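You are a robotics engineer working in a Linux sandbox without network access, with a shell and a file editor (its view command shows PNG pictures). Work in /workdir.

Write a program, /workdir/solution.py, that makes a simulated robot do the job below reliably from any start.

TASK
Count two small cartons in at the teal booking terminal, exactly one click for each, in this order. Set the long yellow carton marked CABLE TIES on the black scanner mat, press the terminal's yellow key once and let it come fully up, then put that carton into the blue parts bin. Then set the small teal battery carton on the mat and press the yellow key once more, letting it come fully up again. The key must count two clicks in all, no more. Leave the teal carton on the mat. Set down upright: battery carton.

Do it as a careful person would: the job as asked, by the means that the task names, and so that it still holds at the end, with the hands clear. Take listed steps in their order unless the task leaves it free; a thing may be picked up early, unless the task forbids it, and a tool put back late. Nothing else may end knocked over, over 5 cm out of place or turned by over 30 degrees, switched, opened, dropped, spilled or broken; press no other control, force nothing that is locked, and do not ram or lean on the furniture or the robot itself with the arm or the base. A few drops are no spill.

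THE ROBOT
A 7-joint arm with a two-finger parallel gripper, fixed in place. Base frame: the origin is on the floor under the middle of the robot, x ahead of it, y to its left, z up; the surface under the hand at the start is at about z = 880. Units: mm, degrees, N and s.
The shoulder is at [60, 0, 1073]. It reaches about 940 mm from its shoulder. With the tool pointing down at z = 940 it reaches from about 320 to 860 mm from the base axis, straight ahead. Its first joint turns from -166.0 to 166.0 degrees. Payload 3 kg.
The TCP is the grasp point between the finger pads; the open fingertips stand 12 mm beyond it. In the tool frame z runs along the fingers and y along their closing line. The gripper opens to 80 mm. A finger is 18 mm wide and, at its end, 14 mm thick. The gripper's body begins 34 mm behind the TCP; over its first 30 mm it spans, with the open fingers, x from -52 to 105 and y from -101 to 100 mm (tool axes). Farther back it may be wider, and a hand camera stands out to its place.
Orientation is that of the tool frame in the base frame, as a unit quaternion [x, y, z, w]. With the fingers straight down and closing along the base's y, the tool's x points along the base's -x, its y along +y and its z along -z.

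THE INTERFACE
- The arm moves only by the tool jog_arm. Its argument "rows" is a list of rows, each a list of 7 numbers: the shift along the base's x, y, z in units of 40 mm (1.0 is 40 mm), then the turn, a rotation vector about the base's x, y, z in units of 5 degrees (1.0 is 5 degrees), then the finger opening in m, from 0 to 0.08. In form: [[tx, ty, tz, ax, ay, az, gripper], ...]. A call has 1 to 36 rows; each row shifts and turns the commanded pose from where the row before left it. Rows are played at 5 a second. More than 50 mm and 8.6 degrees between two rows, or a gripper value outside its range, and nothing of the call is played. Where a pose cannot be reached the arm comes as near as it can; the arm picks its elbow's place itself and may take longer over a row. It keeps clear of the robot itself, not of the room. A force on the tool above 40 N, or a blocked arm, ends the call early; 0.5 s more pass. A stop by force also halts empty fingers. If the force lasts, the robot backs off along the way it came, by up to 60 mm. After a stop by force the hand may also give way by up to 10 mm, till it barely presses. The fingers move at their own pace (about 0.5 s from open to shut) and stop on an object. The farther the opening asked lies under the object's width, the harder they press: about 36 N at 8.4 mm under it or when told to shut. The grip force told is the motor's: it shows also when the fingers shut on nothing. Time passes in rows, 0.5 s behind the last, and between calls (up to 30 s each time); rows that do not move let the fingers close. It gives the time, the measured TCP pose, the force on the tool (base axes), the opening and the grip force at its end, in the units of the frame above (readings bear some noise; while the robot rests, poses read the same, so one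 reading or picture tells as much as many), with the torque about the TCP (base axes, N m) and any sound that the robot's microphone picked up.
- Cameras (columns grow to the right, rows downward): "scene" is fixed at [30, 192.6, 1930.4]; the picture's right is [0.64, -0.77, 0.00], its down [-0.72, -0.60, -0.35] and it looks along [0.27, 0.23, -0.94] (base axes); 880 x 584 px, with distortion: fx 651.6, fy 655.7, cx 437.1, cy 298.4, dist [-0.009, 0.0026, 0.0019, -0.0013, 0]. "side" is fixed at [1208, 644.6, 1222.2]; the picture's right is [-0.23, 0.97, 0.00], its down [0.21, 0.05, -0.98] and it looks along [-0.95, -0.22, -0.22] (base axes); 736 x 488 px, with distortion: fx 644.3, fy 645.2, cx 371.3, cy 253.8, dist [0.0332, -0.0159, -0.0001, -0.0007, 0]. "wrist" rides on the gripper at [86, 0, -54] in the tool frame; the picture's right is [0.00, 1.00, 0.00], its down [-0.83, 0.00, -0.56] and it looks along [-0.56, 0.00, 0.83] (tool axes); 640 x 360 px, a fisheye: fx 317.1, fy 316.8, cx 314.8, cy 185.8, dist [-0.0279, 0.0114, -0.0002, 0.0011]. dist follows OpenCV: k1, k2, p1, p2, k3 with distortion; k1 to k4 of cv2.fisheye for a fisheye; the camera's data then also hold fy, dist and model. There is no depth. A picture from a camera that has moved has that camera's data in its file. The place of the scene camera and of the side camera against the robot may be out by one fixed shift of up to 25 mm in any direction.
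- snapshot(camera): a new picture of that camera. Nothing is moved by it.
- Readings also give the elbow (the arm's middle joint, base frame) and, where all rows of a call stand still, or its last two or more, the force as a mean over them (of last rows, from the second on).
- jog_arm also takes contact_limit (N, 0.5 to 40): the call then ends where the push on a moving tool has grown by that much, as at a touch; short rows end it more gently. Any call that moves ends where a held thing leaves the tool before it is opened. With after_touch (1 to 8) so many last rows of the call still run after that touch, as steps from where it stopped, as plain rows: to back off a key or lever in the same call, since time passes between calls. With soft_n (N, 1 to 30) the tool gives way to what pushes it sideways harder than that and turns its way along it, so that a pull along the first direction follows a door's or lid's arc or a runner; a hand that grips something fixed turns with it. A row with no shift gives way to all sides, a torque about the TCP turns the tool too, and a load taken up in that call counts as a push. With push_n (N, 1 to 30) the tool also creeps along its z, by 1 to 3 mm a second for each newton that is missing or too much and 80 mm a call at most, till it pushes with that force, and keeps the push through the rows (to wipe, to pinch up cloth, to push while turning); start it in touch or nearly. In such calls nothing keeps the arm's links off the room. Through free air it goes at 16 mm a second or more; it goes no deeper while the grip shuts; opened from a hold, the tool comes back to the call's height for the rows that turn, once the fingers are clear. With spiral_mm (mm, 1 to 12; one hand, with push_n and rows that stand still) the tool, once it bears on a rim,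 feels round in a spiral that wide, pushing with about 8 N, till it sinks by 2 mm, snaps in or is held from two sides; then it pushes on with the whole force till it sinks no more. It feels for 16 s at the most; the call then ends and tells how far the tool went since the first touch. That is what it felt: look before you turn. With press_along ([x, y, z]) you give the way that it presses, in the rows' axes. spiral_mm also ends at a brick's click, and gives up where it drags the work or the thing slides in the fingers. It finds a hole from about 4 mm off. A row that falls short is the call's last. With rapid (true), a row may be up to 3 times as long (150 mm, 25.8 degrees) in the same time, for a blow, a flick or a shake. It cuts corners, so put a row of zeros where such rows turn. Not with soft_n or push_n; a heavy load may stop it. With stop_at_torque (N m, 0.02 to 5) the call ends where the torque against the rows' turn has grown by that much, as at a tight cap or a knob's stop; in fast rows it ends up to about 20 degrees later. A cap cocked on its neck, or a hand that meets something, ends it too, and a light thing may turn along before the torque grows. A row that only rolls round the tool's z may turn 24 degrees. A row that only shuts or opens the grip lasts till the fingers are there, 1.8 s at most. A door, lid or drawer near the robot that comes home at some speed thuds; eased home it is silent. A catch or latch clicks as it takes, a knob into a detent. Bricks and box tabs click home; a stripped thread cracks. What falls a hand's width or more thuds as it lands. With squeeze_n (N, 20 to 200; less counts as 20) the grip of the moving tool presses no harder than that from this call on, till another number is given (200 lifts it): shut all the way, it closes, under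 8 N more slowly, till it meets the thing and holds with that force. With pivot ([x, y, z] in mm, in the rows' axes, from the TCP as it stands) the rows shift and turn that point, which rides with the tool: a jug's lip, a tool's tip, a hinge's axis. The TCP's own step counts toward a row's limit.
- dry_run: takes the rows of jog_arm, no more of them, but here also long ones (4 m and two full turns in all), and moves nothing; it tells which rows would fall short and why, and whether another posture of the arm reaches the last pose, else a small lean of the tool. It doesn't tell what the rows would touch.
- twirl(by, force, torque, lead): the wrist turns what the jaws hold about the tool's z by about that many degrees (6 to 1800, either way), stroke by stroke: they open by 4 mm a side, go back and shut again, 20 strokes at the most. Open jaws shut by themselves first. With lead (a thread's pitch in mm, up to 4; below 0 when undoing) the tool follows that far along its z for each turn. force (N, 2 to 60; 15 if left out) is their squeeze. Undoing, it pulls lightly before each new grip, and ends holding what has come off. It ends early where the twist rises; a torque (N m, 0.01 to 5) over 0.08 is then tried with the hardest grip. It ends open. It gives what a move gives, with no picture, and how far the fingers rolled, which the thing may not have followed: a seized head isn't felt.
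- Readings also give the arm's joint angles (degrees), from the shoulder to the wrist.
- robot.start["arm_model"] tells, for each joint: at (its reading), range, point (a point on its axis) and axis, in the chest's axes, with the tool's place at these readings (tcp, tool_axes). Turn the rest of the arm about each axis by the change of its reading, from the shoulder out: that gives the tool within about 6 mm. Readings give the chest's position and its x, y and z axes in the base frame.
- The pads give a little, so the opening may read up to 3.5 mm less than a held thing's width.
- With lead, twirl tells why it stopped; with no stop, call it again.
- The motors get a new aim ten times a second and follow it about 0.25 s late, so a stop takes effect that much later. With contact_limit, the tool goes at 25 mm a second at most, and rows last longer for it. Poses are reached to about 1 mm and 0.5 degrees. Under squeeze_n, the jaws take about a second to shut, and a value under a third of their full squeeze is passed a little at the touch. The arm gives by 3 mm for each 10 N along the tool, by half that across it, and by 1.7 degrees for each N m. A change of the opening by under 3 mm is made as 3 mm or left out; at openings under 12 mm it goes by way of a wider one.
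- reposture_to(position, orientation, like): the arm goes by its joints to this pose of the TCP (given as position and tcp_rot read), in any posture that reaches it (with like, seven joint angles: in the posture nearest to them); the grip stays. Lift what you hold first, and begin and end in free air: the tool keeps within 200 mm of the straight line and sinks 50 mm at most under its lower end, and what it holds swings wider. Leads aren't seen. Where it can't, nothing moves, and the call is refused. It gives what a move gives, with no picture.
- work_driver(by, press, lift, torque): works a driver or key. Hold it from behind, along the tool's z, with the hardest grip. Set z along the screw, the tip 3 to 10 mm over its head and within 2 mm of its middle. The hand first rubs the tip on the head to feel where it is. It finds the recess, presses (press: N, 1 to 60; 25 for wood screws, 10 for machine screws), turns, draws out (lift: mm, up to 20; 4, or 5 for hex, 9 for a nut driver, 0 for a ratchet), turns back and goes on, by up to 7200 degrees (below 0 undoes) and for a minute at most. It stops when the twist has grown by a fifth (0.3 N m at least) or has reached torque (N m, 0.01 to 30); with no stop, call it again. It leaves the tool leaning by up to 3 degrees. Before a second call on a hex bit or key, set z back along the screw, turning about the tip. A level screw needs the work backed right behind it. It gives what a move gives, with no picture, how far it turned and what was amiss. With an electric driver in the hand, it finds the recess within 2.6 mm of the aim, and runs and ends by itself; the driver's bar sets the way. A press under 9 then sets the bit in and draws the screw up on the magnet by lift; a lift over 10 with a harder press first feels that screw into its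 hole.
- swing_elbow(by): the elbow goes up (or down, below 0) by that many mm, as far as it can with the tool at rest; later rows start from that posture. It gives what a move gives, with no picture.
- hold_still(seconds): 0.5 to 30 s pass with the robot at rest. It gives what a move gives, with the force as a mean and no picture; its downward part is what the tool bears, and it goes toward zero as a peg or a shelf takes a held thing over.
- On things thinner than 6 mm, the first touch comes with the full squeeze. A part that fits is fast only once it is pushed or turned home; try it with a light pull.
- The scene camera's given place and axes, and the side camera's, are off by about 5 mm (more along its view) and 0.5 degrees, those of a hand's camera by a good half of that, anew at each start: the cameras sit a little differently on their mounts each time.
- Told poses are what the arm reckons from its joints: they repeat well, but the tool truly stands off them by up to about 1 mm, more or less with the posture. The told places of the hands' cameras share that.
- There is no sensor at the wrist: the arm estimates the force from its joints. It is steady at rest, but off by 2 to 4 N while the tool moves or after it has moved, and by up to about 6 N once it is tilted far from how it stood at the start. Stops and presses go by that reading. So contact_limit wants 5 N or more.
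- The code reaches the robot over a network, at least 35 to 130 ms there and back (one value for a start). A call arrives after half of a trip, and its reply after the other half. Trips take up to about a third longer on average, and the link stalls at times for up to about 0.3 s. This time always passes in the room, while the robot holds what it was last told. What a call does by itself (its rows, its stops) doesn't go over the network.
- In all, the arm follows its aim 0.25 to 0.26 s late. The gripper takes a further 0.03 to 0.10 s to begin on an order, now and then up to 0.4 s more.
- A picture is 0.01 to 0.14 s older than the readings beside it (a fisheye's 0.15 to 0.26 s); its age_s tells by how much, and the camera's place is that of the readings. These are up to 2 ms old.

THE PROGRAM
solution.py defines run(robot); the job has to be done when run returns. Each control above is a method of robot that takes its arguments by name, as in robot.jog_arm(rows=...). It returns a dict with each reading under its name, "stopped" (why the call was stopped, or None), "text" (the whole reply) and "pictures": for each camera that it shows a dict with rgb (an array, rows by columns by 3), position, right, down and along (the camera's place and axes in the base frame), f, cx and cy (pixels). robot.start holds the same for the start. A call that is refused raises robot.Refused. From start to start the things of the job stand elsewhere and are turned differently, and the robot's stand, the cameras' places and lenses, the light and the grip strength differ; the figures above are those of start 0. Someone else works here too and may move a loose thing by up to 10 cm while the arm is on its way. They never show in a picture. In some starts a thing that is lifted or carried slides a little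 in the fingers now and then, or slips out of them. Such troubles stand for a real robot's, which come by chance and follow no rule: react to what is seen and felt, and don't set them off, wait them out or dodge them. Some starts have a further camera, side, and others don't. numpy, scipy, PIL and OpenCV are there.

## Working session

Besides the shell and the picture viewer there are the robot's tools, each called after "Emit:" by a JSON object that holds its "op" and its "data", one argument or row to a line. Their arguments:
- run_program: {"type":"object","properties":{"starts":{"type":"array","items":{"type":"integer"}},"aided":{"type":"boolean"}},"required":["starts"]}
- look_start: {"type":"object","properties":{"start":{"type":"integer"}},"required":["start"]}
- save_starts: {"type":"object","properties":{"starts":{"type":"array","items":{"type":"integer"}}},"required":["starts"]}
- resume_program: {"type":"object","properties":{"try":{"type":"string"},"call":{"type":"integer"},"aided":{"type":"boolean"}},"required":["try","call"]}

Start 0 reads:
t: 0.0
position: [-79.0, 472.6, 1218.2]
tcp_rot: [0.0, 1.0, 0.0, 0.0]
wrist_force: [0.0, 0.0, 0.0]
moment: [0.0, 0.0, 0.0]
opening: 80.0
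finger_force: 0.0
joint angles: [78.2, -13.8, 24.8, 110.6, 5.8, 82.0, 101.6]
elbow: [26.0, 4.0, 1397.9]
chest position: [-0.1, -0.1, 1072.9]
chest axes: [[1.0, -0.0004, 0.0], [0.0004, 1.0, 0.0], [0.0, 0.0, 1.0]]
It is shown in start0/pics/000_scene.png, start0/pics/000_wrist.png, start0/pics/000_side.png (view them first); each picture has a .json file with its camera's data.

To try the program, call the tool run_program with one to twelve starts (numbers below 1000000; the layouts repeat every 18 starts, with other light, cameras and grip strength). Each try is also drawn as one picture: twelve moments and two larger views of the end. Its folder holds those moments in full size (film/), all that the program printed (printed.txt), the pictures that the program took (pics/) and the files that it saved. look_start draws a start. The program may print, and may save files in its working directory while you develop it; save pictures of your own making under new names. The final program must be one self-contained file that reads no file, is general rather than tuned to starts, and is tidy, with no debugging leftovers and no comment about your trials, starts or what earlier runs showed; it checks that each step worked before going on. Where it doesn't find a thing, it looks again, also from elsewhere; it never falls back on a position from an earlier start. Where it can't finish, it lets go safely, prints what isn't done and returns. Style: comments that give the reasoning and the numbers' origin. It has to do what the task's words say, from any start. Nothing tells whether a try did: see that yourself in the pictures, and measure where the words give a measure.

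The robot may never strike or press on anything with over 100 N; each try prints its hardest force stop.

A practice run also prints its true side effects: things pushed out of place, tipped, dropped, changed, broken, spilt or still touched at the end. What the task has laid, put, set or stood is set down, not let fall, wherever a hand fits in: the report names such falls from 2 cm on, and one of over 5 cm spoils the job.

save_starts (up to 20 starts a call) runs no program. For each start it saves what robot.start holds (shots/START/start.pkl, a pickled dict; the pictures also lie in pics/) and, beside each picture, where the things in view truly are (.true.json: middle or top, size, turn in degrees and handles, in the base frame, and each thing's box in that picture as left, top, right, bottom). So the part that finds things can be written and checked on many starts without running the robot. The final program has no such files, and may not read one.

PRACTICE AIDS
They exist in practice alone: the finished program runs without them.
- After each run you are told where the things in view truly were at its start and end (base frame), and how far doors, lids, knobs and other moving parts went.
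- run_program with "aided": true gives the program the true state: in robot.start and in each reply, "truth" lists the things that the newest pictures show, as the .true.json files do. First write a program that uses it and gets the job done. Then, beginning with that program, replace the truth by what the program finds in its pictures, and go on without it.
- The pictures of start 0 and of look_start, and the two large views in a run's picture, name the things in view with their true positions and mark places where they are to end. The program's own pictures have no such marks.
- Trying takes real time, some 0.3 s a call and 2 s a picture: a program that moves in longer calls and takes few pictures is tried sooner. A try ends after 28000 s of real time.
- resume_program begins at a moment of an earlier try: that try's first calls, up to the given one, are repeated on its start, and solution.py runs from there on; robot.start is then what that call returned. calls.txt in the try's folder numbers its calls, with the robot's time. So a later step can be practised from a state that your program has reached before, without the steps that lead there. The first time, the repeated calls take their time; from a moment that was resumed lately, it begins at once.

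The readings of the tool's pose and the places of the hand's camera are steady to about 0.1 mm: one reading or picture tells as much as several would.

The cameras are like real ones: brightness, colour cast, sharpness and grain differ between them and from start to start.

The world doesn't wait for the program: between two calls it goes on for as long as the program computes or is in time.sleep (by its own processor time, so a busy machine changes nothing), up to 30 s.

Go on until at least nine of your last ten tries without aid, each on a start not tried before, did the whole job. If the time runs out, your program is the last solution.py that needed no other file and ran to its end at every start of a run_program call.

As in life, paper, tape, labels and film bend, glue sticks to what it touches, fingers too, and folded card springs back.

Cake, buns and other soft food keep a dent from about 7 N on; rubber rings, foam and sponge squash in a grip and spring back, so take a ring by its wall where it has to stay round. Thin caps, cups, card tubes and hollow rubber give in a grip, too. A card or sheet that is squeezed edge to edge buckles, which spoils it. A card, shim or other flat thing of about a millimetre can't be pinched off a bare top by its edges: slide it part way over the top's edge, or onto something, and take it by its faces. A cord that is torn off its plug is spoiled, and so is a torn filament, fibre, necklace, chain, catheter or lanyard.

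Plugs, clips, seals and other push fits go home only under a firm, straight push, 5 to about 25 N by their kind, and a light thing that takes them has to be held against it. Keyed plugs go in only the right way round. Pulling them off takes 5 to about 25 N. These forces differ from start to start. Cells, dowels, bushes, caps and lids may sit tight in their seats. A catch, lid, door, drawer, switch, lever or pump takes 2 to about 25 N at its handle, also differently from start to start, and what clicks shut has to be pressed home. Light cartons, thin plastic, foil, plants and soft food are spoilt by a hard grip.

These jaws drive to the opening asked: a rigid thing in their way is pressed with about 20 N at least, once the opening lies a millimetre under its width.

```bash
cd /workdir; ls -laR . | head -50; cat start0/pics/*.json; nproc; python3 -V; python3 -c "import cv2, scipy, numpy; print(cv2.__version__, scipy.__version__, numpy.__version__)"
```

```text
.:
total 16
drwxr-xr-x  4 agent agent 4096 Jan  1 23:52 .
drwxr-xr-x 22 root  root  4096 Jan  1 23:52 ..
drwxr-xr-x  2 agent agent 4096 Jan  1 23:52 pics
drwxr-xr-x  3 agent agent 4096 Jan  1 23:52 start0

./pics:
total 8
drwxr-xr-x 2 agent agent 4096 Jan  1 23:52 .
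drwxr-xr-x 4 agent agent 4096 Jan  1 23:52 ..

./start0:
total 12
drwxr-xr-x 3 agent agent 4096 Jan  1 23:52 .
drwxr-xr-x 4 agent agent 4096 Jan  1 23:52 ..
drwxr-xr-x 2 agent agent 4096 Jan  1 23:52 pics

./start0/pics:
total 1520
drwxr-xr-x 2 agent agent   4096 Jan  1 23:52 .
drwxr-xr-x 3 agent agent   4096 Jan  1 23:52 ..
-rw-r--r-- 1 agent agent    273 Jan  1  1970 000_scene.json
-rw-r--r-- 1 agent agent 674438 Jan  1  1970 000_scene.png
-rw-r--r-- 1 agent agent    275 Jan  1  1970 000_side.json
-rw-r--r-- 1 agent agent 510702 Jan  1  1970 000_side.png
-rw-r--r-- 1 agent agent    271 Jan  1  1970 000_wrist.json
-rw-r--r-- 1 agent agent 347452 Jan  1  1970 000_wrist.png
{"position": [30.0, 192.6, 1930.4], "right": [0.6429, -0.7659, 0.0], "down": [-0.7167, -0.6015, -0.3529], "along": [0.2703, 0.2269, -0.9356], "f": 651.6, "cx": 437.1, "cy": 298.4, "fy": 655.7, "dist": [-0.009, 0.0026, 0.0019, -0.0013, 0], "model": "radial", "age_s": 0.025}{"position": [1208.0, 644.6, 1222.2], "right": [-0.2254, 0.9743, 0.0], "down": [0.2129, 0.0493, -0.9758], "along": [-0.9507, -0.22, -0.2185], "f": 644.3, "cx": 371.3, "cy": 253.8, "fy": 645.2, "dist": [0.0332, -0.0159, -0.0001, -0.0007, 0], "model": "radial", "age_s": 0.041}{"position": [-165.4, 473.1, 1271.8], "right": [-0.0003, 1.0, -0.0009], "down": [0.826, 0.0008, 0.5636], "along": [0.5636, -0.0006, -0.826], "f": 317.1, "cx": 314.8, "cy": 185.8, "fy": 316.8, "dist": [-0.0279, 0.0114, -0.0002, 0.0011], "model": "fisheye", "age_s": 0.172}2
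Python 3.13.15
4.12.0 1.16.1 2.3.5
```

View /workdir/start0/pics/000_scene.png

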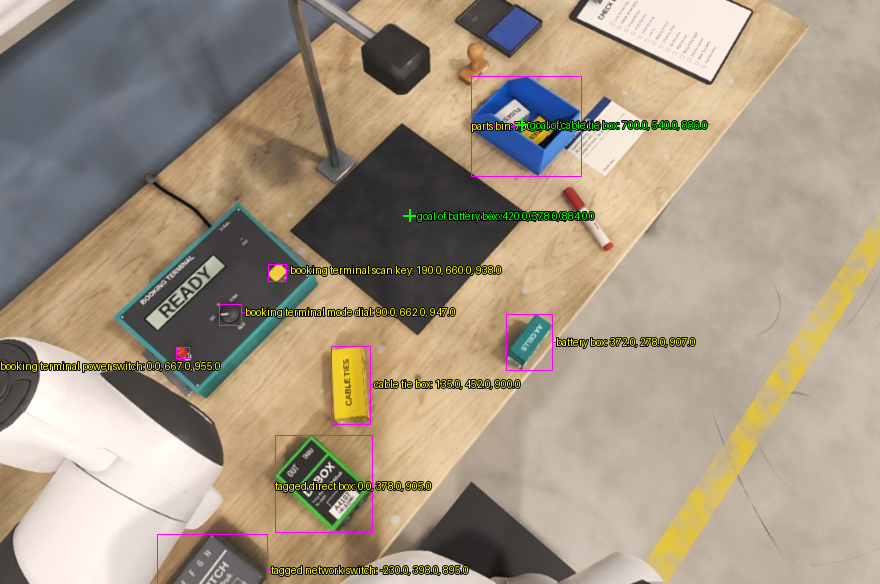

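View /workdir/start0/pics/000_wrist.png

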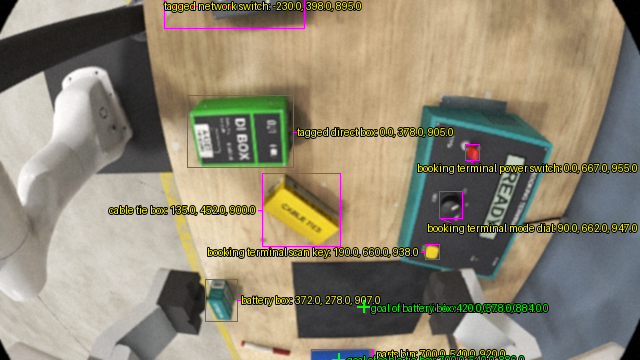

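View /workdir/start0/pics/000_side.png

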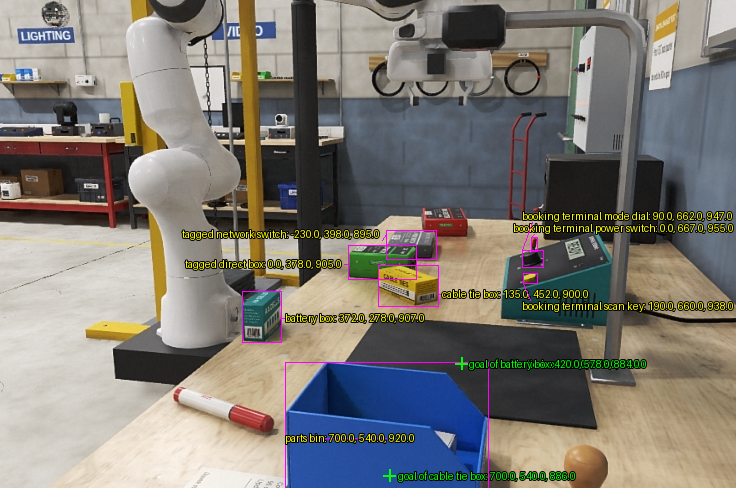

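Emit:
{"op": "save_starts", "data": {
  "starts": [0,1,2,3,4,5,6,7,8,9,10,11,12,13,14,15,16,17]
}}

```text
shots/0: start.pkl, pics/000_scene.true.json, pics/000_wrist.true.json, pics/000_side.true.json
shots/1: start.pkl, pics/000_scene.true.json, pics/000_wrist.true.json, pics/000_side.true.json
shots/2: start.pkl, pics/000_scene.true.json, pics/000_wrist.true.json, pics/000_side.true.json
shots/3: start.pkl, pics/000_scene.true.json, pics/000_wrist.true.json, pics/000_side.true.json
shots/4: start.pkl, pics/000_scene.true.json, pics/000_wrist.true.json, pics/000_side.true.json
shots/5: start.pkl, pics/000_scene.true.json, pics/000_wrist.true.json, pics/000_side.true.json
shots/6: start.pkl, pics/000_scene.true.json, pics/000_wrist.true.json, pics/000_side.true.json
shots/7: start.pkl, pics/000_scene.true.json, pics/000_wrist.true.json, pics/000_side.true.json
shots/8: start.pkl, pics/000_scene.true.json, pics/000_wrist.true.json, pics/000_side.true.json
shots/9: start.pkl, pics/000_scene.true.json, pics/000_wrist.true.json, pics/000_side.true.json
shots/10: start.pkl, pics/000_scene.true.json, pics/000_wrist.true.json, pics/000_side.true.json
shots/11: start.pkl, pics/000_scene.true.json, pics/000_wrist.true.json, pics/000_side.true.json
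shots/12: start.pkl, pics/000_scene.true.json, pics/000_wrist.true.json, pics/000_side.true.json
shots/13: start.pkl, pics/000_scene.true.json, pics/000_wrist.true.json, pics/000_side.true.json
shots/14: start.pkl, pics/000_scene.true.json, pics/000_wrist.true.json, pics/000_side.true.json
shots/15: start.pkl, pics/000_scene.true.json, pics/000_wrist.true.json, pics/000_side.true.json
shots/16: start.pkl, pics/000_scene.true.json, pics/000_wrist.true.json, pics/000_side.true.json
shots/17: start.pkl, pics/000_scene.true.json, pics/000_wrist.true.json, pics/000_side.true.json
```

```bash
cd /workdir; ls -R shots/0; cat shots/0/pics/000_scene.true.json; echo; python3 -c "
import pickle
d=pickle.load(open('shots/0/start.pkl','rb'))
for k,v in d.items():
    if k=='pictures':
        for c,p in v.items():
            print(c,{a:(b if a!='rgb' else b.shape) for a,b in p.items()})
    else: print(k,repr(v))
"
```

```text
shots/0:
pics
start.pkl

shots/0/pics:
000_scene.json
000_scene.png
000_scene.true.json
000_side.json
000_side.png
000_side.true.json
000_wrist.json
000_wrist.png
000_wrist.true.json
{"time_s": 0.0, "things": [{"name": "cable tie box", "centre": [135.0, 452.0, 900.0], "size": [110.0, 50.0, 40.0], "yaw": 47.0, "tilt": 0, "foot_top_z": [880.0, 920.0], "box": [331, 346, 370, 424]}, {"name": "scanner mat", "top": [420.0, 578.0, 884.0], "size": [280.0, 280.0], "yaw": 0.0}, {"name": "booking terminal scan key", "centre": [190.0, 660.0, 938.0], "handles": [[190.0, 658.0, 942.0]], "moves": "slides", "axis": [0.0, 0.35, -0.94], "now": -0.0, "shut_open": [0.0, 3.0], "box": [268, 264, 286, 281]}, {"name": "parts bin", "centre": [700.0, 540.0, 920.0], "size": [110.0, 160.0, 80.0], "yaw": 180.0, "tilt": 0, "foot_top_z": [880.0, 961.0], "box": [471, 76, 581, 176]}, {"name":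 "battery box", "centre": [372.0, 278.0, 907.0], "size": [75.0, 32.0, 54.0], "yaw": -177.0, "tilt": 0, "foot_top_z": [880.0, 934.0], "box": [506, 314, 552, 370]}, {"name": "tagged direct box", "centre": [0.0, 378.0, 905.0], "size": [80.0, 120.0, 50.0], "yaw": 0.0, "tilt": 0, "foot_top_z": [880.0, 930.0], "box": [275, 435, 372, 532]}, {"name": "booking terminal power switch", "centre": [0.0, 667.0, 955.0], "handles": [[0.0, 667.0, 960.0]], "moves": "turns", "axis": [-1.0, 0.0, 0.0], "pivot": [0.0, 665.0, 938.0], "now": 50.0, "shut_open": [0.0, 50.0], "box": [176, 347, 189, 358]}, {"name": "tagged network switch", "centre": [-230.0, 398.0, 895.0], "size": [160.0, 100.0, 30.0], "yaw": 5.0, "tilt": 0, "foot_top_z": [880.0, 910.0], "box": [157, 534, 267, 603]}, {"name": "booking terminal mode dial", "centre": [90.0, 662.0, 947.0], "handles": [[90.0, 661.0, 950.0]], "moves": "turns", "axis": [0.0, 0.35, -0.94], "pivot": [90.0, 665.0, 938.0], "now": 0.0, "shut_open": [0.0, 100.0], "box": [219, 304, 241, 325]}]}
stopped None
text 't: 0.0\nposition: [-79.0, 472.6, 1218.2]\ntcp_rot: [0.0, 1.0, 0.0, 0.0]\nwrist_force: [0.0, 0.0, 0.0]\nmoment: [0.0, 0.0, 0.0]\nopening: 80.0\nfinger_force: 0.0\njoint angles: [78.2, -13.8, 24.8, 110.6, 5.8, 82.0, 101.6]\nelbow: [26.0, 4.0, 1397.9]\nchest position: [-0.1, -0.1, 1072.9]\nchest axes: [[1.0, -0.0004, 0.0], [0.0004, 1.0, 0.0], [0.0, 0.0, 1.0]]'
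t 0.0
position [-79.0, 472.6, 1218.2]
tcp_rot [0.0, 1.0, 0.0, 0.0]
wrist_force [0.0, 0.0, 0.0]
moment [0.0, 0.0, 0.0]
opening 80.0
finger_force 0.0
joint angles [78.2, -13.8, 24.8, 110.6, 5.8, 82.0, 101.6]
elbow [26.0, 4.0, 1397.9]
chest position [-0.1, -0.1, 1072.9]
chest axes [[1.0, -0.0004, 0.0], [0.0004, 1.0, 0.0], [0.0, 0.0, 1.0]]
scene {'position': array([  30. ,  192.6, 1930.4]), 'right': array([ 0.6429, -0.7659,  0.    ]), 'down': array([-0.7167, -0.6015, -0.3529]), 'along': array([ 0.2703,  0.2269, -0.9356]), 'f': 651.6, 'cx': 437.1, 'cy': 298.4, 'fy': 655.7, 'dist': array([-0.009 ,  0.0026,  0.0019, -0.0013,  0.    ]), 'model': 'radial', 'age_s': 0.025, 'rgb': (584, 880, 3)}
wrist {'position': array([-165.4,  473.1, 1271.8]), 'right': array([-3.e-04,  1.e+00, -9.e-04]), 'down': array([8.260e-01, 8.000e-04, 5.636e-01]), 'along': array([ 5.636e-01, -6.000e-04, -8.260e-01]), 'f': 317.1, 'cx': 314.8, 'cy': 185.8, 'fy': 316.8, 'dist': array([-0.0279,  0.0114, -0.0002,  0.0011]), 'model': 'fisheye', 'age_s': 0.172, 'rgb': (360, 640, 3)}
side {'position': array([1208. ,  644.6, 1222.2]), 'right': array([-0.2254,  0.9743,  0.    ]), 'down': array([ 0.2129,  0.0493, -0.9758]), 'along': array([-0.9507, -0.22  , -0.2185]), 'f': 644.3, 'cx': 371.3, 'cy': 253.8, 'fy': 645.2, 'dist': array([ 0.0332, -0.0159, -0.0001, -0.0007,  0.    ]), 'model': 'radial', 'age_s': 0.041, 'rgb': (488, 736, 3)}
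arm_model {'at': [78.22, -13.81, 24.83, 110.63, 5.8, 82.03, 101.62], 'range': [[-164.0, 164.0], [-99.0, 99.0], [-164.0, 164.0], [6.0, 174.0], [-164.0, 164.0], [-33.0, 179.0], [-209.0, 119.0]], 'point': [[60.0, 0.0, 0.0], [60.0, 0.0, 0.0], [44.6, -73.8, 306.9], [25.5, 4.4, 324.7], [-61.5, 386.4, 352.5], [-61.5, 386.4, 352.5], [-79.1, 472.5, 245.4]], 'axis': [[0.0, 0.0, 1.0], [-0.9789, 0.2041, 0.0], [-0.0487, -0.2337, 0.9711], [-0.9717, -0.214, -0.1002], [-0.1993, 0.97, -0.1394], [-0.9795, -0.2012, -0.0002], [0.0003, -0.0007, -1.0]], 'slides': [False, False, False, False, False, False, False], 'tcp': [-79.1, 472.5, 145.4], 'tool_axes': [[-1.0, 0.0001, -0.0003], [0.0001, 1.0, -0.0007], [0.0003, -0.0007, -1.0]]}
```

```bash
cd /workdir; python3 -c "
import pickle, json, glob
for s in range(18):
    d=pickle.load(open(f'shots/{s}/start.pkl','rb'))
    print('==',s,d['position'],d['tcp_rot'],d['joint angles'],d['chest position'],list(d['pictures']))
    for c,p in d['pictures'].items():
        print('   ',c,p['position'],p['along'],p['rgb'].shape,p['f'])
    th={}
    for f in glob.glob(f'shots/{s}/pics/*.true.json'):
        for t in json.load(open(f))['things']: th[t['name']]=t
    for n,t in sorted(th.items()):
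        print('      ',n,t.get('centre',t.get('top')),t.get('size'),t.get('yaw'),t.get('axis',''))
"
```

```text
== 0 [-79.0, 472.6, 1218.2] [0.0, 1.0, 0.0, 0.0] [78.2, -13.8, 24.8, 110.6, 5.8, 82.0, 101.6] [-0.1, -0.1, 1072.9] ['scene', 'wrist', 'side']
    scene [  30.   192.6 1930.4] [ 0.2703  0.2269 -0.9356] (584, 880, 3) 651.6
    wrist [-165.4  473.1 1271.8] [ 5.636e-01 -6.000e-04 -8.260e-01] (360, 640, 3) 317.1
    side [1208.   644.6 1222.2] [-0.9507 -0.22   -0.2185] (488, 736, 3) 644.3
       battery box [372.0, 278.0, 907.0] [75.0, 32.0, 54.0] -177.0 
       booking terminal mode dial [90.0, 662.0, 947.0] None None [0.0, 0.35, -0.94]
       booking terminal power switch [0.0, 667.0, 955.0] None None [-1.0, 0.0, 0.0]
       booking terminal scan key [190.0, 660.0, 938.0] None None [0.0, 0.35, -0.94]
       cable tie box [135.0, 452.0, 900.0] [110.0, 50.0, 40.0] 47.0 
       parts bin [700.0, 540.0, 920.0] [110.0, 160.0, 80.0] 180.0 
       scanner mat [420.0, 578.0, 884.0] [280.0, 280.0] 0.0 
       tagged direct box [0.0, 378.0, 905.0] [80.0, 120.0, 50.0] 0.0 
       tagged network switch [-230.0, 398.0, 895.0] [160.0, 100.0, 30.0] 5.0 
== 1 [243.5, 434.8, 1257.3] [0.0, 1.0, 0.0, 0.0] [65.1, -15.2, 1.7, 107.9, 0.4, 87.4, 66.7] [0.0, -0.1, 1073.0] ['scene', 'wrist', 'side']
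    scene [ 172.2  596.1 2260.7] [ 0.0813 -0.1442 -0.9862] (584, 880, 3) 783.4
    wrist [ 157.3  435.5 1310.9] [ 5.626e-01 -6.000e-04 -8.267e-01] (360, 640, 3) 317.1
    side [-408.   735.2 1392.8] [ 0.7815 -0.4312 -0.4509] (488, 736, 3) 662.0
       battery box [443.0, 358.0, 907.0] [75.0, 32.0, 54.0] -69.0 
       booking terminal scan key [90.0, 660.0, 938.0] None None [0.0, 0.35, -0.94]
       cable tie box [89.0, 429.0, 900.0] [110.0, 50.0, 40.0] -84.0 
       parts bin [600.0, 540.0, 920.0] [110.0, 160.0, 80.0] 180.0 
       scanner mat [320.0, 578.0, 884.0] [280.0, 280.0] 0.0 
== 2 [506.1, 150.8, 1249.5] [0.0, 1.0, 0.0, 0.0] [16.9, -15.7, 1.5, 109.5, 0.4, 86.2, 18.4] [-0.1, 0.1, 1072.9] ['scene', 'wrist', 'side']
    scene [  47.8  526.6 1903.3] [ 0.3352 -0.1309 -0.933 ] (584, 880, 3) 667.3
    wrist [ 419.5  151.6 1302.9] [ 5.629e-01 -7.000e-04 -8.266e-01] (360, 640, 3) 317.1
    side [1227.6  232.1 1216.6] [-0.9544  0.2385 -0.1794] (488, 736, 3) 669.6
       battery box [532.0, 294.0, 907.0] [75.0, 32.0, 54.0] -140.0 
       booking terminal scan key [190.0, 660.0, 938.0] None None [0.0, 0.35, -0.94]
       cable tie box [135.0, 535.0, 900.0] [110.0, 50.0, 40.0] -132.0 
       marker pen [630.0, 338.0, 889.0] [135.0, 20.0, 18.0] 70.0 
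       parts bin [700.0, 540.0, 920.0] [110.0, 160.0, 80.0] 180.0 
       scanner mat [420.0, 578.0, 884.0] [280.0, 280.0] 0.0 
== 3 [460.3, 296.6, 1219.3] [0.0, 1.0, 0.0, -0.001] [35.9, -11.4, 0.6, 109.5, 0.2, 81.9, 36.4] [0.0, -0.1, 1072.9] ['scene', 'wrist', 'side']
    scene [ 484.  -161.8 1932.4] [ 0.1046  0.3519 -0.9302] (584, 880, 3) 742.8
    wrist [ 374.3  297.2 1273. ] [ 5.618e-01 -6.000e-04 -8.273e-01] (360, 640, 3) 317.1
    side [  52.6  655.4 1366. ] [ 0.5667 -0.7358 -0.3708] (488, 736, 3) 669.6
       battery box [537.0, 0.0, 907.0] [75.0, 32.0, 54.0] 135.0 
       booking terminal mode dial [567.0, 440.0, 947.0] None None [0.25, 0.25, -0.94]
       booking terminal power switch [507.0, 507.0, 955.0] None None [-0.71, 0.71, 0.0]
       booking terminal scan key [636.0, 368.0, 938.0] None None [0.25, 0.25, -0.94]
       cable tie box [417.0, 134.0, 900.0] [110.0, 50.0, 40.0] 135.0 
       parts bin [912.0, -78.0, 920.0] [110.0, 160.0, 80.0] 135.0 
       scanner mat [741.0, 147.0, 884.0] [280.0, 280.0] -45.0 
       tagged direct box [303.0, 303.0, 905.0] [80.0, 120.0, 50.0] -45.0 
== 4 [188.0, 336.4, 1262.7] [0.0, 1.0, 0.0, 0.0] [68.8, -34.4, 0.3, 123.4, 0.1, 91.0, 69.0] [0.1, 0.1, 1072.9] ['scene', 'wrist', 'side']
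    scene [ 460.5  691.4 1894.5] [-0.2305 -0.1559 -0.9605] (584, 880, 3) 505.0
    wrist [ 101.6  337.3 1316.2] [ 5.635e-01  6.000e-04 -8.262e-01] (360, 640, 3) 317.1
    side [ 745.6 -238.9 1351.9] [-0.5252  0.7944 -0.3051] (488, 736, 3) 635.5
       battery box [359.0, 348.0, 907.0] [75.0, 32.0, 54.0] 88.0 
       booking terminal scan key [90.0, 710.0, 938.0] None None [0.0, 0.35, -0.94]
       cable tie box [130.0, 409.0, 900.0] [110.0, 50.0, 40.0] 114.0 
       parts bin [600.0, 590.0, 920.0] [110.0, 160.0, 80.0] 180.0 
       scanner mat [320.0, 628.0, 884.0] [280.0, 280.0] 0.0 
== 5 [299.5, 447.1, 1269.5] [0.0, 1.0, 0.0, 0.0] [61.2, -8.6, 0.6, 99.1, 0.1, 89.5, 61.7] [-0.1, 0.1, 1072.8] ['scene', 'wrist', 'side']
    scene [ 370.7  713.  1893.4] [-0.1877 -0.0886 -0.9782] (584, 880, 3) 510.9
    wrist [ 213.1  447.6 1323. ] [ 0.5635 -0.0021 -0.8262] (360, 640, 3) 317.1
    side [1026.8  672.9 1421.7] [-0.873  -0.1513 -0.4637] (488, 736, 3) 533.1
       battery box [57.0, 540.0, 907.0] [75.0, 32.0, 54.0] -56.0 
       booking terminal scan key [40.0, 760.0, 938.0] None None [0.0, 0.35, -0.94]
       cable tie box [215.0, 438.0, 900.0] [110.0, 50.0, 40.0] 26.0 
       marker pen [480.0, 438.0, 889.0] [135.0, 20.0, 18.0] 70.0 
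       parts bin [550.0, 640.0, 920.0] [110.0, 160.0, 80.0] 180.0 
       scanner mat [270.0, 678.0, 884.0] [280.0, 280.0] 0.0 
== 6 [297.7, 262.0, 1204.2] [0.0, 1.0, 0.0, 0.0] [41.8, -37.3, 4.4, 134.0, 2.7, 83.3, 45.0] [0.1, -0.1, 1073.0] ['scene', 'wrist', 'side']
    scene [  64.9  617.8 1907.8] [ 0.2412 -0.167  -0.956 ] (584, 880, 3) 783.4
    wrist [ 211.4  262.6 1257.7] [ 5.621e-01 -3.000e-04 -8.271e-01] (360, 640, 3) 317.1
    side [-712.8  828.9 1514.1] [ 0.8612 -0.3163 -0.3978] (488, 736, 3) 669.6
       battery box [342.0, 486.0, 907.0] [75.0, 32.0, 54.0] -111.0 
       booking terminal scan key [190.0, 760.0, 938.0] None None [0.0, 0.35, -0.94]
       cable tie box [190.0, 417.0, 900.0] [110.0, 50.0, 40.0] -168.0 
       parts bin [700.0, 640.0, 920.0] [110.0, 160.0, 80.0] 180.0 
       scanner mat [420.0, 678.0, 884.0] [280.0, 280.0] 0.0 
== 7 [452.4, 165.7, 1248.9] [-0.002, 1.0, -0.001, -0.001] [18.5, -23.4, 3.5, 116.7, 1.3, 86.9, 21.5] [0.1, -0.1, 1073.1] ['scene', 'wrist', 'side']
    scene [ 545.7 -245.3 1890.6] [-0.0604  0.4836 -0.8732] (584, 880, 3) 691.7
    wrist [ 366.2  165.7 1302.5] [ 0.5608  0.001  -0.8279] (360, 640, 3) 317.1
    side [-146.3  561.9 1326.9] [ 0.7774 -0.5352 -0.3304] (488, 736, 3) 656.3
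       battery box [467.0, 71.0, 907.0] [75.0, 32.0, 54.0] 135.0 
       booking terminal scan key [566.0, 438.0, 938.0] None None [0.25, 0.25, -0.94]
       cable tie box [346.0, 205.0, 900.0] [110.0, 50.0, 40.0] 135.0 
       parts bin [842.0, -7.0, 920.0] [110.0, 160.0, 80.0] 135.0 
       scanner mat [670.0, 218.0, 884.0] [280.0, 280.0] -45.0 
== 8 [423.8, 256.4, 1214.9] [0.0, 1.0, 0.0, 0.0] [33.3, -20.8, 1.5, 119.3, 0.5, 81.4, 34.7] [0.1, 0.1, 1072.8] ['scene', 'wrist', 'side']
    scene [  20.1  531.1 1886.8] [ 0.2848 -0.1633 -0.9446] (584, 880, 3) 781.6
    wrist [ 337.2  257.2 1268.5] [ 5.621e-01 -5.000e-04 -8.271e-01] (360, 640, 3) 317.1
    side [-415.3  748.3 1336.1] [ 0.8264 -0.4453 -0.3447] (488, 736, 3) 669.6
       battery box [410.0, 309.0, 907.0] [75.0, 32.0, 54.0] 70.0 
       booking terminal scan key [140.0, 660.0, 938.0] None None [0.0, 0.35, -0.94]
       cable tie box [108.0, 437.0, 900.0] [110.0, 50.0, 40.0] -17.0 
       marker pen [580.0, 338.0, 889.0] [135.0, 20.0, 18.0] 70.0 
       parts bin [650.0, 540.0, 920.0] [110.0, 160.0, 80.0] 180.0 
       scanner mat [370.0, 578.0, 884.0] [280.0, 280.0] 0.0 
== 9 [390.3, 293.8, 1212.8] [0.0, 1.0, 0.0, -0.001] [38.6, -21.3, 2.5, 120.1, 0.9, 81.2, 40.8] [-0.1, 0.2, 1073.0] ['scene', 'wrist', 'side']
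    scene [ 815.9  -61.6 1938.4] [-0.2195  0.1417 -0.9653] (584, 880, 3) 520.6
    wrist [ 303.8  294.4 1266.4] [ 5.624e-01 -1.000e-04 -8.269e-01] (360, 640, 3) 317.1
    side [ 121.9  774.4 1233.5] [ 0.4746 -0.8605 -0.185 ] (488, 736, 3) 661.2
       battery box [655.0, -38.0, 907.0] [75.0, 32.0, 54.0] -111.0 
       booking terminal mode dial [567.0, 440.0, 947.0] None None [0.25, 0.25, -0.94]
       booking terminal power switch [507.0, 507.0, 955.0] None None [-0.71, 0.71, 0.0]
       booking terminal scan key [636.0, 368.0, 938.0] None None [0.25, 0.25, -0.94]
       cable tie box [431.0, 195.0, 900.0] [110.0, 50.0, 40.0] 56.0 
       parts bin [912.0, -78.0, 920.0] [110.0, 160.0, 80.0] 135.0 
       scanner mat [741.0, 147.0, 884.0] [280.0, 280.0] -45.0 
       tagged direct box [303.0, 303.0, 905.0] [80.0, 120.0, 50.0] -45.0 
       tagged network switch [154.0, 479.0, 895.0] [160.0, 100.0, 30.0] -40.0 
== 10 [326.3, 409.1, 1193.0] [0.0, 1.0, 0.0, 0.0] [54.9, -13.3, 1.8, 115.4, 0.4, 78.0, 56.6] [0.0, 0.1, 1073.1] ['scene', 'wrist', 'side']
    scene [ -29.   676.4 2245.1] [ 0.2131 -0.1719 -0.9618] (584, 880, 3) 783.4
    wrist [ 240.   409.7 1246.6] [ 0.5633 -0.0021 -0.8262] (360, 640, 3) 317.1
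    side [-538.   457.1 1217.4] [ 0.9809 -0.0817 -0.1767] (488, 736, 3) 640.2
       battery box [214.0, 329.0, 907.0] [75.0, 32.0, 54.0] 19.0 
       booking terminal scan key [140.0, 710.0, 938.0] None None [0.0, 0.35, -0.94]
       cable tie box [73.0, 466.0, 900.0] [110.0, 50.0, 40.0] -58.0 
       marker pen [580.0, 388.0, 889.0] [135.0, 20.0, 18.0] 70.0 
       parts bin [650.0, 590.0, 920.0] [110.0, 160.0, 80.0] 180.0 
       scanner mat [370.0, 628.0, 884.0] [280.0, 280.0] 0.0 
== 11 [79.2, 501.1, 1232.9] [0.0, 1.0, 0.0, 0.0] [64.1, -11.5, 21.2, 106.7, 4.2, 84.0, 84.4] [-0.1, 0.1, 1073.1] ['scene', 'wrist', 'side']
    scene [ 278.6  186.4 1881.9] [ 0.0895  0.4079 -0.9086] (584, 880, 3) 601.2
    wrist [  -7.1  501.8 1286.6] [ 5.622e-01  5.000e-04 -8.271e-01] (360, 640, 3) 317.1
    side [-412.5  840.  1341.7] [ 0.8375 -0.4105 -0.3608] (488, 736, 3) 634.8
       battery box [169.0, 493.0, 907.0] [75.0, 32.0, 54.0] -42.0 
       booking terminal scan key [318.0, 827.0, 938.0] None None [0.25, 0.25, -0.94]
       cable tie box [216.0, 772.0, 900.0] [110.0, 50.0, 40.0] -2.0 
       parts bin [594.0, 382.0, 920.0] [110.0, 160.0, 80.0] 135.0 
       scanner mat [423.0, 607.0, 884.0] [280.0, 280.0] -45.0 
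       tagged direct box [-16.0, 762.0, 905.0] [80.0, 120.0, 50.0] -45.0 
== 12 [293.5, 447.9, 1279.2] [0.0, 1.0, 0.0, 0.0] [61.7, -8.6, 0.7, 97.8, 0.1, 90.9, 62.3] [0.0, -0.1, 1073.0] ['scene', 'wrist', 'side']
    scene [ 521.1  659.8 1923.2] [-0.2187 -0.1769 -0.9596] (584, 880, 3) 496.5
    wrist [ 207.   448.2 1332.6] [ 5.626e-01 -7.000e-04 -8.267e-01] (360, 640, 3) 317.1
    side [1110.2  -51.1 1226.3] [-0.8091  0.56   -0.1781] (488, 736, 3) 621.0
       battery box [269.0, 310.0, 907.0] [75.0, 32.0, 54.0] -71.0 
       booking terminal mode dial [90.0, 662.0, 947.0] None None [0.0, 0.35, -0.94]
       booking terminal scan key [190.0, 660.0, 938.0] None None [0.0, 0.35, -0.94]
       cable tie box [122.0, 474.0, 900.0] [110.0, 50.0, 40.0] -51.0 
       parts bin [700.0, 540.0, 920.0] [110.0, 160.0, 80.0] 180.0 
       scanner mat [420.0, 578.0, 884.0] [280.0, 280.0] 0.0 
== 13 [467.1, -71.6, 1199.6] [0.0, 1.0, 0.001, -0.001] [-5.9, -26.5, -3.3, 126.5, -1.4, 80.1, -8.6] [-0.1, 0.1, 1072.9] ['scene', 'wrist', 'side']
    scene [ 525.    -5.3 1875.7] [-0.0739 -0.2716 -0.9596] (584, 880, 3) 766.5
    wrist [ 381.   -70.9 1253.3] [ 5.604e-01  7.000e-04 -8.283e-01] (360, 640, 3) 317.1
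    side [  653.  -1108.5  1360.2] [-0.1417  0.9119 -0.3853] (488, 736, 3) 569.5
       battery box [402.0, -300.0, 907.0] [75.0, 32.0, 54.0] 129.0 
       booking terminal mode dial [762.0, 10.0, 947.0] None None [0.35, 0.0, -0.94]
       booking terminal power switch [767.0, 100.0, 955.0] None None [0.0, 1.0, 0.0]
       booking terminal scan key [760.0, -90.0, 938.0] None None [0.35, 0.0, -0.94]
       cable tie box [587.0, -116.0, 900.0] [110.0, 50.0, 40.0] 35.0 
       parts bin [640.0, -600.0, 920.0] [110.0, 160.0, 80.0] 90.0 
       scanner mat [678.0, -320.0, 884.0] [280.0, 280.0] -90.0 
       tagged direct box [478.0, 100.0, 905.0] [80.0, 120.0, 50.0] -90.0 
== 14 [211.0, 500.2, 1240.3] [0.001, 1.0, 0.0, 0.0] [72.3, -6.7, 0.8, 101.3, 0.1, 85.4, 73.2] [-0.2, 0.2, 1072.9] ['scene', 'wrist', 'side']
    scene [ 562.7  496.5 1904.4] [-0.2821 -0.0449 -0.9583] (584, 880, 3) 528.9
    wrist [ 124.6  500.9 1293.9] [ 5.625e-01 -8.000e-04 -8.268e-01] (360, 640, 3) 317.1
    side [-811.9  327.  1434.7] [ 0.9349  0.1333 -0.3289] (488, 736, 3) 669.6
       battery box [311.0, 400.0, 907.0] [75.0, 32.0, 54.0] 157.0 
       booking terminal scan key [90.0, 760.0, 938.0] None None [0.0, 0.35, -0.94]
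       cable tie box [119.0, 504.0, 900.0] [110.0, 50.0, 40.0] -76.0 
       parts bin [600.0, 640.0, 920.0] [110.0, 160.0, 80.0] 180.0 
       scanner mat [320.0, 678.0, 884.0] [280.0, 280.0] 0.0 
== 15 [404.7, 115.5, 1183.8] [0.002, 1.0, 0.0, -0.001] [14.0, -35.7, 3.5, 135.8, 2.1, 79.9, 16.7] [-0.1, -0.0, 1072.9] ['scene', 'wrist', 'side']
    scene [ 152.2 -482.5 1910. ] [ 0.3842  0.3115 -0.8691] (584, 880, 3) 750.6
    wrist [ 318.4  116.7 1237.6] [ 0.5608 -0.0024 -0.8279] (360, 640, 3) 317.1
    side [-199.2 -854.5 1304.8] [ 0.725   0.6444 -0.2432] (488, 736, 3) 599.0
       battery box [339.0, -153.0, 907.0] [75.0, 32.0, 54.0] 58.0 
       booking terminal mode dial [712.0, 10.0, 947.0] None None [0.35, 0.0, -0.94]
       booking terminal power switch [717.0, 100.0, 955.0] None None [0.0, 1.0, 0.0]
       booking terminal scan key [710.0, -90.0, 938.0] None None [0.35, 0.0, -0.94]
       cable tie box [459.0, -88.0, 900.0] [110.0, 50.0, 40.0] -138.0 
       parts bin [590.0, -600.0, 920.0] [110.0, 160.0, 80.0] 90.0 
       scanner mat [628.0, -320.0, 884.0] [280.0, 280.0] -90.0 
       tagged direct box [428.0, 100.0, 905.0] [80.0, 120.0, 50.0] -90.0 
       tagged network switch [448.0, 330.0, 895.0] [160.0, 100.0, 30.0] -85.0 
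== 16 [-86.3, 401.1, 1258.3] [0.001, 1.0, -0.001, -0.001] [86.8, -24.4, 18.0, 114.8, 7.4, 88.6, 103.2] [0.1, 0.0, 1073.0] ['scene', 'wrist', 'side']
    scene [ 332.9  787.8 1935.7] [-0.0624 -0.2587 -0.9639] (584, 880, 3) 672.7
    wrist [-172.7  402.2 1311.7] [ 0.5617 -0.002  -0.8273] (360, 640, 3) 317.1
    side [ 618.4 -226.4 1354.1] [-0.368   0.88   -0.3003] (488, 736, 3) 627.7
       battery box [460.0, 504.0, 907.0] [75.0, 32.0, 54.0] -12.0 
       booking terminal scan key [140.0, 760.0, 938.0] None None [0.0, 0.35, -0.94]
       cable tie box [164.0, 656.0, 900.0] [110.0, 50.0, 40.0] -54.0 
       parts bin [650.0, 640.0, 920.0] [110.0, 160.0, 80.0] 180.0 
       scanner mat [370.0, 678.0, 884.0] [280.0, 280.0] 0.0 
       tagged direct box [-50.0, 478.0, 905.0] [80.0, 120.0, 50.0] 0.0 
       tagged network switch [-280.0, 498.0, 895.0] [160.0, 100.0, 30.0] 5.0 
== 17 [0.9, 459.2, 1243.4] [-0.001, 1.0, 0.002, 0.0] [43.6, -25.4, 42.5, 111.4, 16.9, 87.8, 82.5] [-0.0, -0.1, 1072.9] ['scene', 'wrist', 'side']
    scene [  64.   610.5 1884.1] [ 0.2873 -0.1215 -0.9501] (584, 880, 3) 783.4
    wrist [ -85.4  459.6 1296.9] [ 0.5627  0.0042 -0.8267] (360, 640, 3) 317.1
    side [ 947.3 -466.4 1341.5] [-0.4678  0.8596 -0.2053] (488, 736, 3) 669.6
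       battery box [220.0, 531.0, 907.0] [75.0, 32.0, 54.0] -118.0 
       booking terminal mode dial [90.0, 762.0, 947.0] None None [0.0, 0.35, -0.94]
       booking terminal power switch [0.0, 767.0, 955.0] None None [-1.0, 0.0, 0.0]
       booking terminal scan key [190.0, 760.0, 938.0] None None [0.0, 0.35, -0.94]
       cable tie box [151.0, 638.0, 900.0] [110.0, 50.0, 40.0] -168.0 
       parts bin [700.0, 640.0, 920.0] [110.0, 160.0, 80.0] 180.0 
       scanner mat [420.0, 678.0, 884.0] [280.0, 280.0] 0.0 
       tagged direct box [0.0, 478.0, 905.0] [80.0, 120.0, 50.0] 0.0 
       tagged network switch [-230.0, 498.0, 895.0] [160.0, 100.0, 30.0] 5.0 
```

```bash
cd /workdir; mkdir -p v; python3 -c "
import cv2, numpy as np
for k in range(3):
    ims=[cv2.resize(cv2.imread(f'shots/{s}/pics/000_scene.png'),(880,584)) for s in range(6*k,6*k+6)]
    for i,im in enumerate(ims): cv2.putText(im,str(6*k+i),(10,40),0,1.3,(0,0,255),3)
    cv2.imwrite(f'v/m{k}.png',np.vstack([np.hstack(ims[0:2]),np.hstack(ims[2:4]),np.hstack(ims[4:6])]))
"
```

```text
(no output)
```

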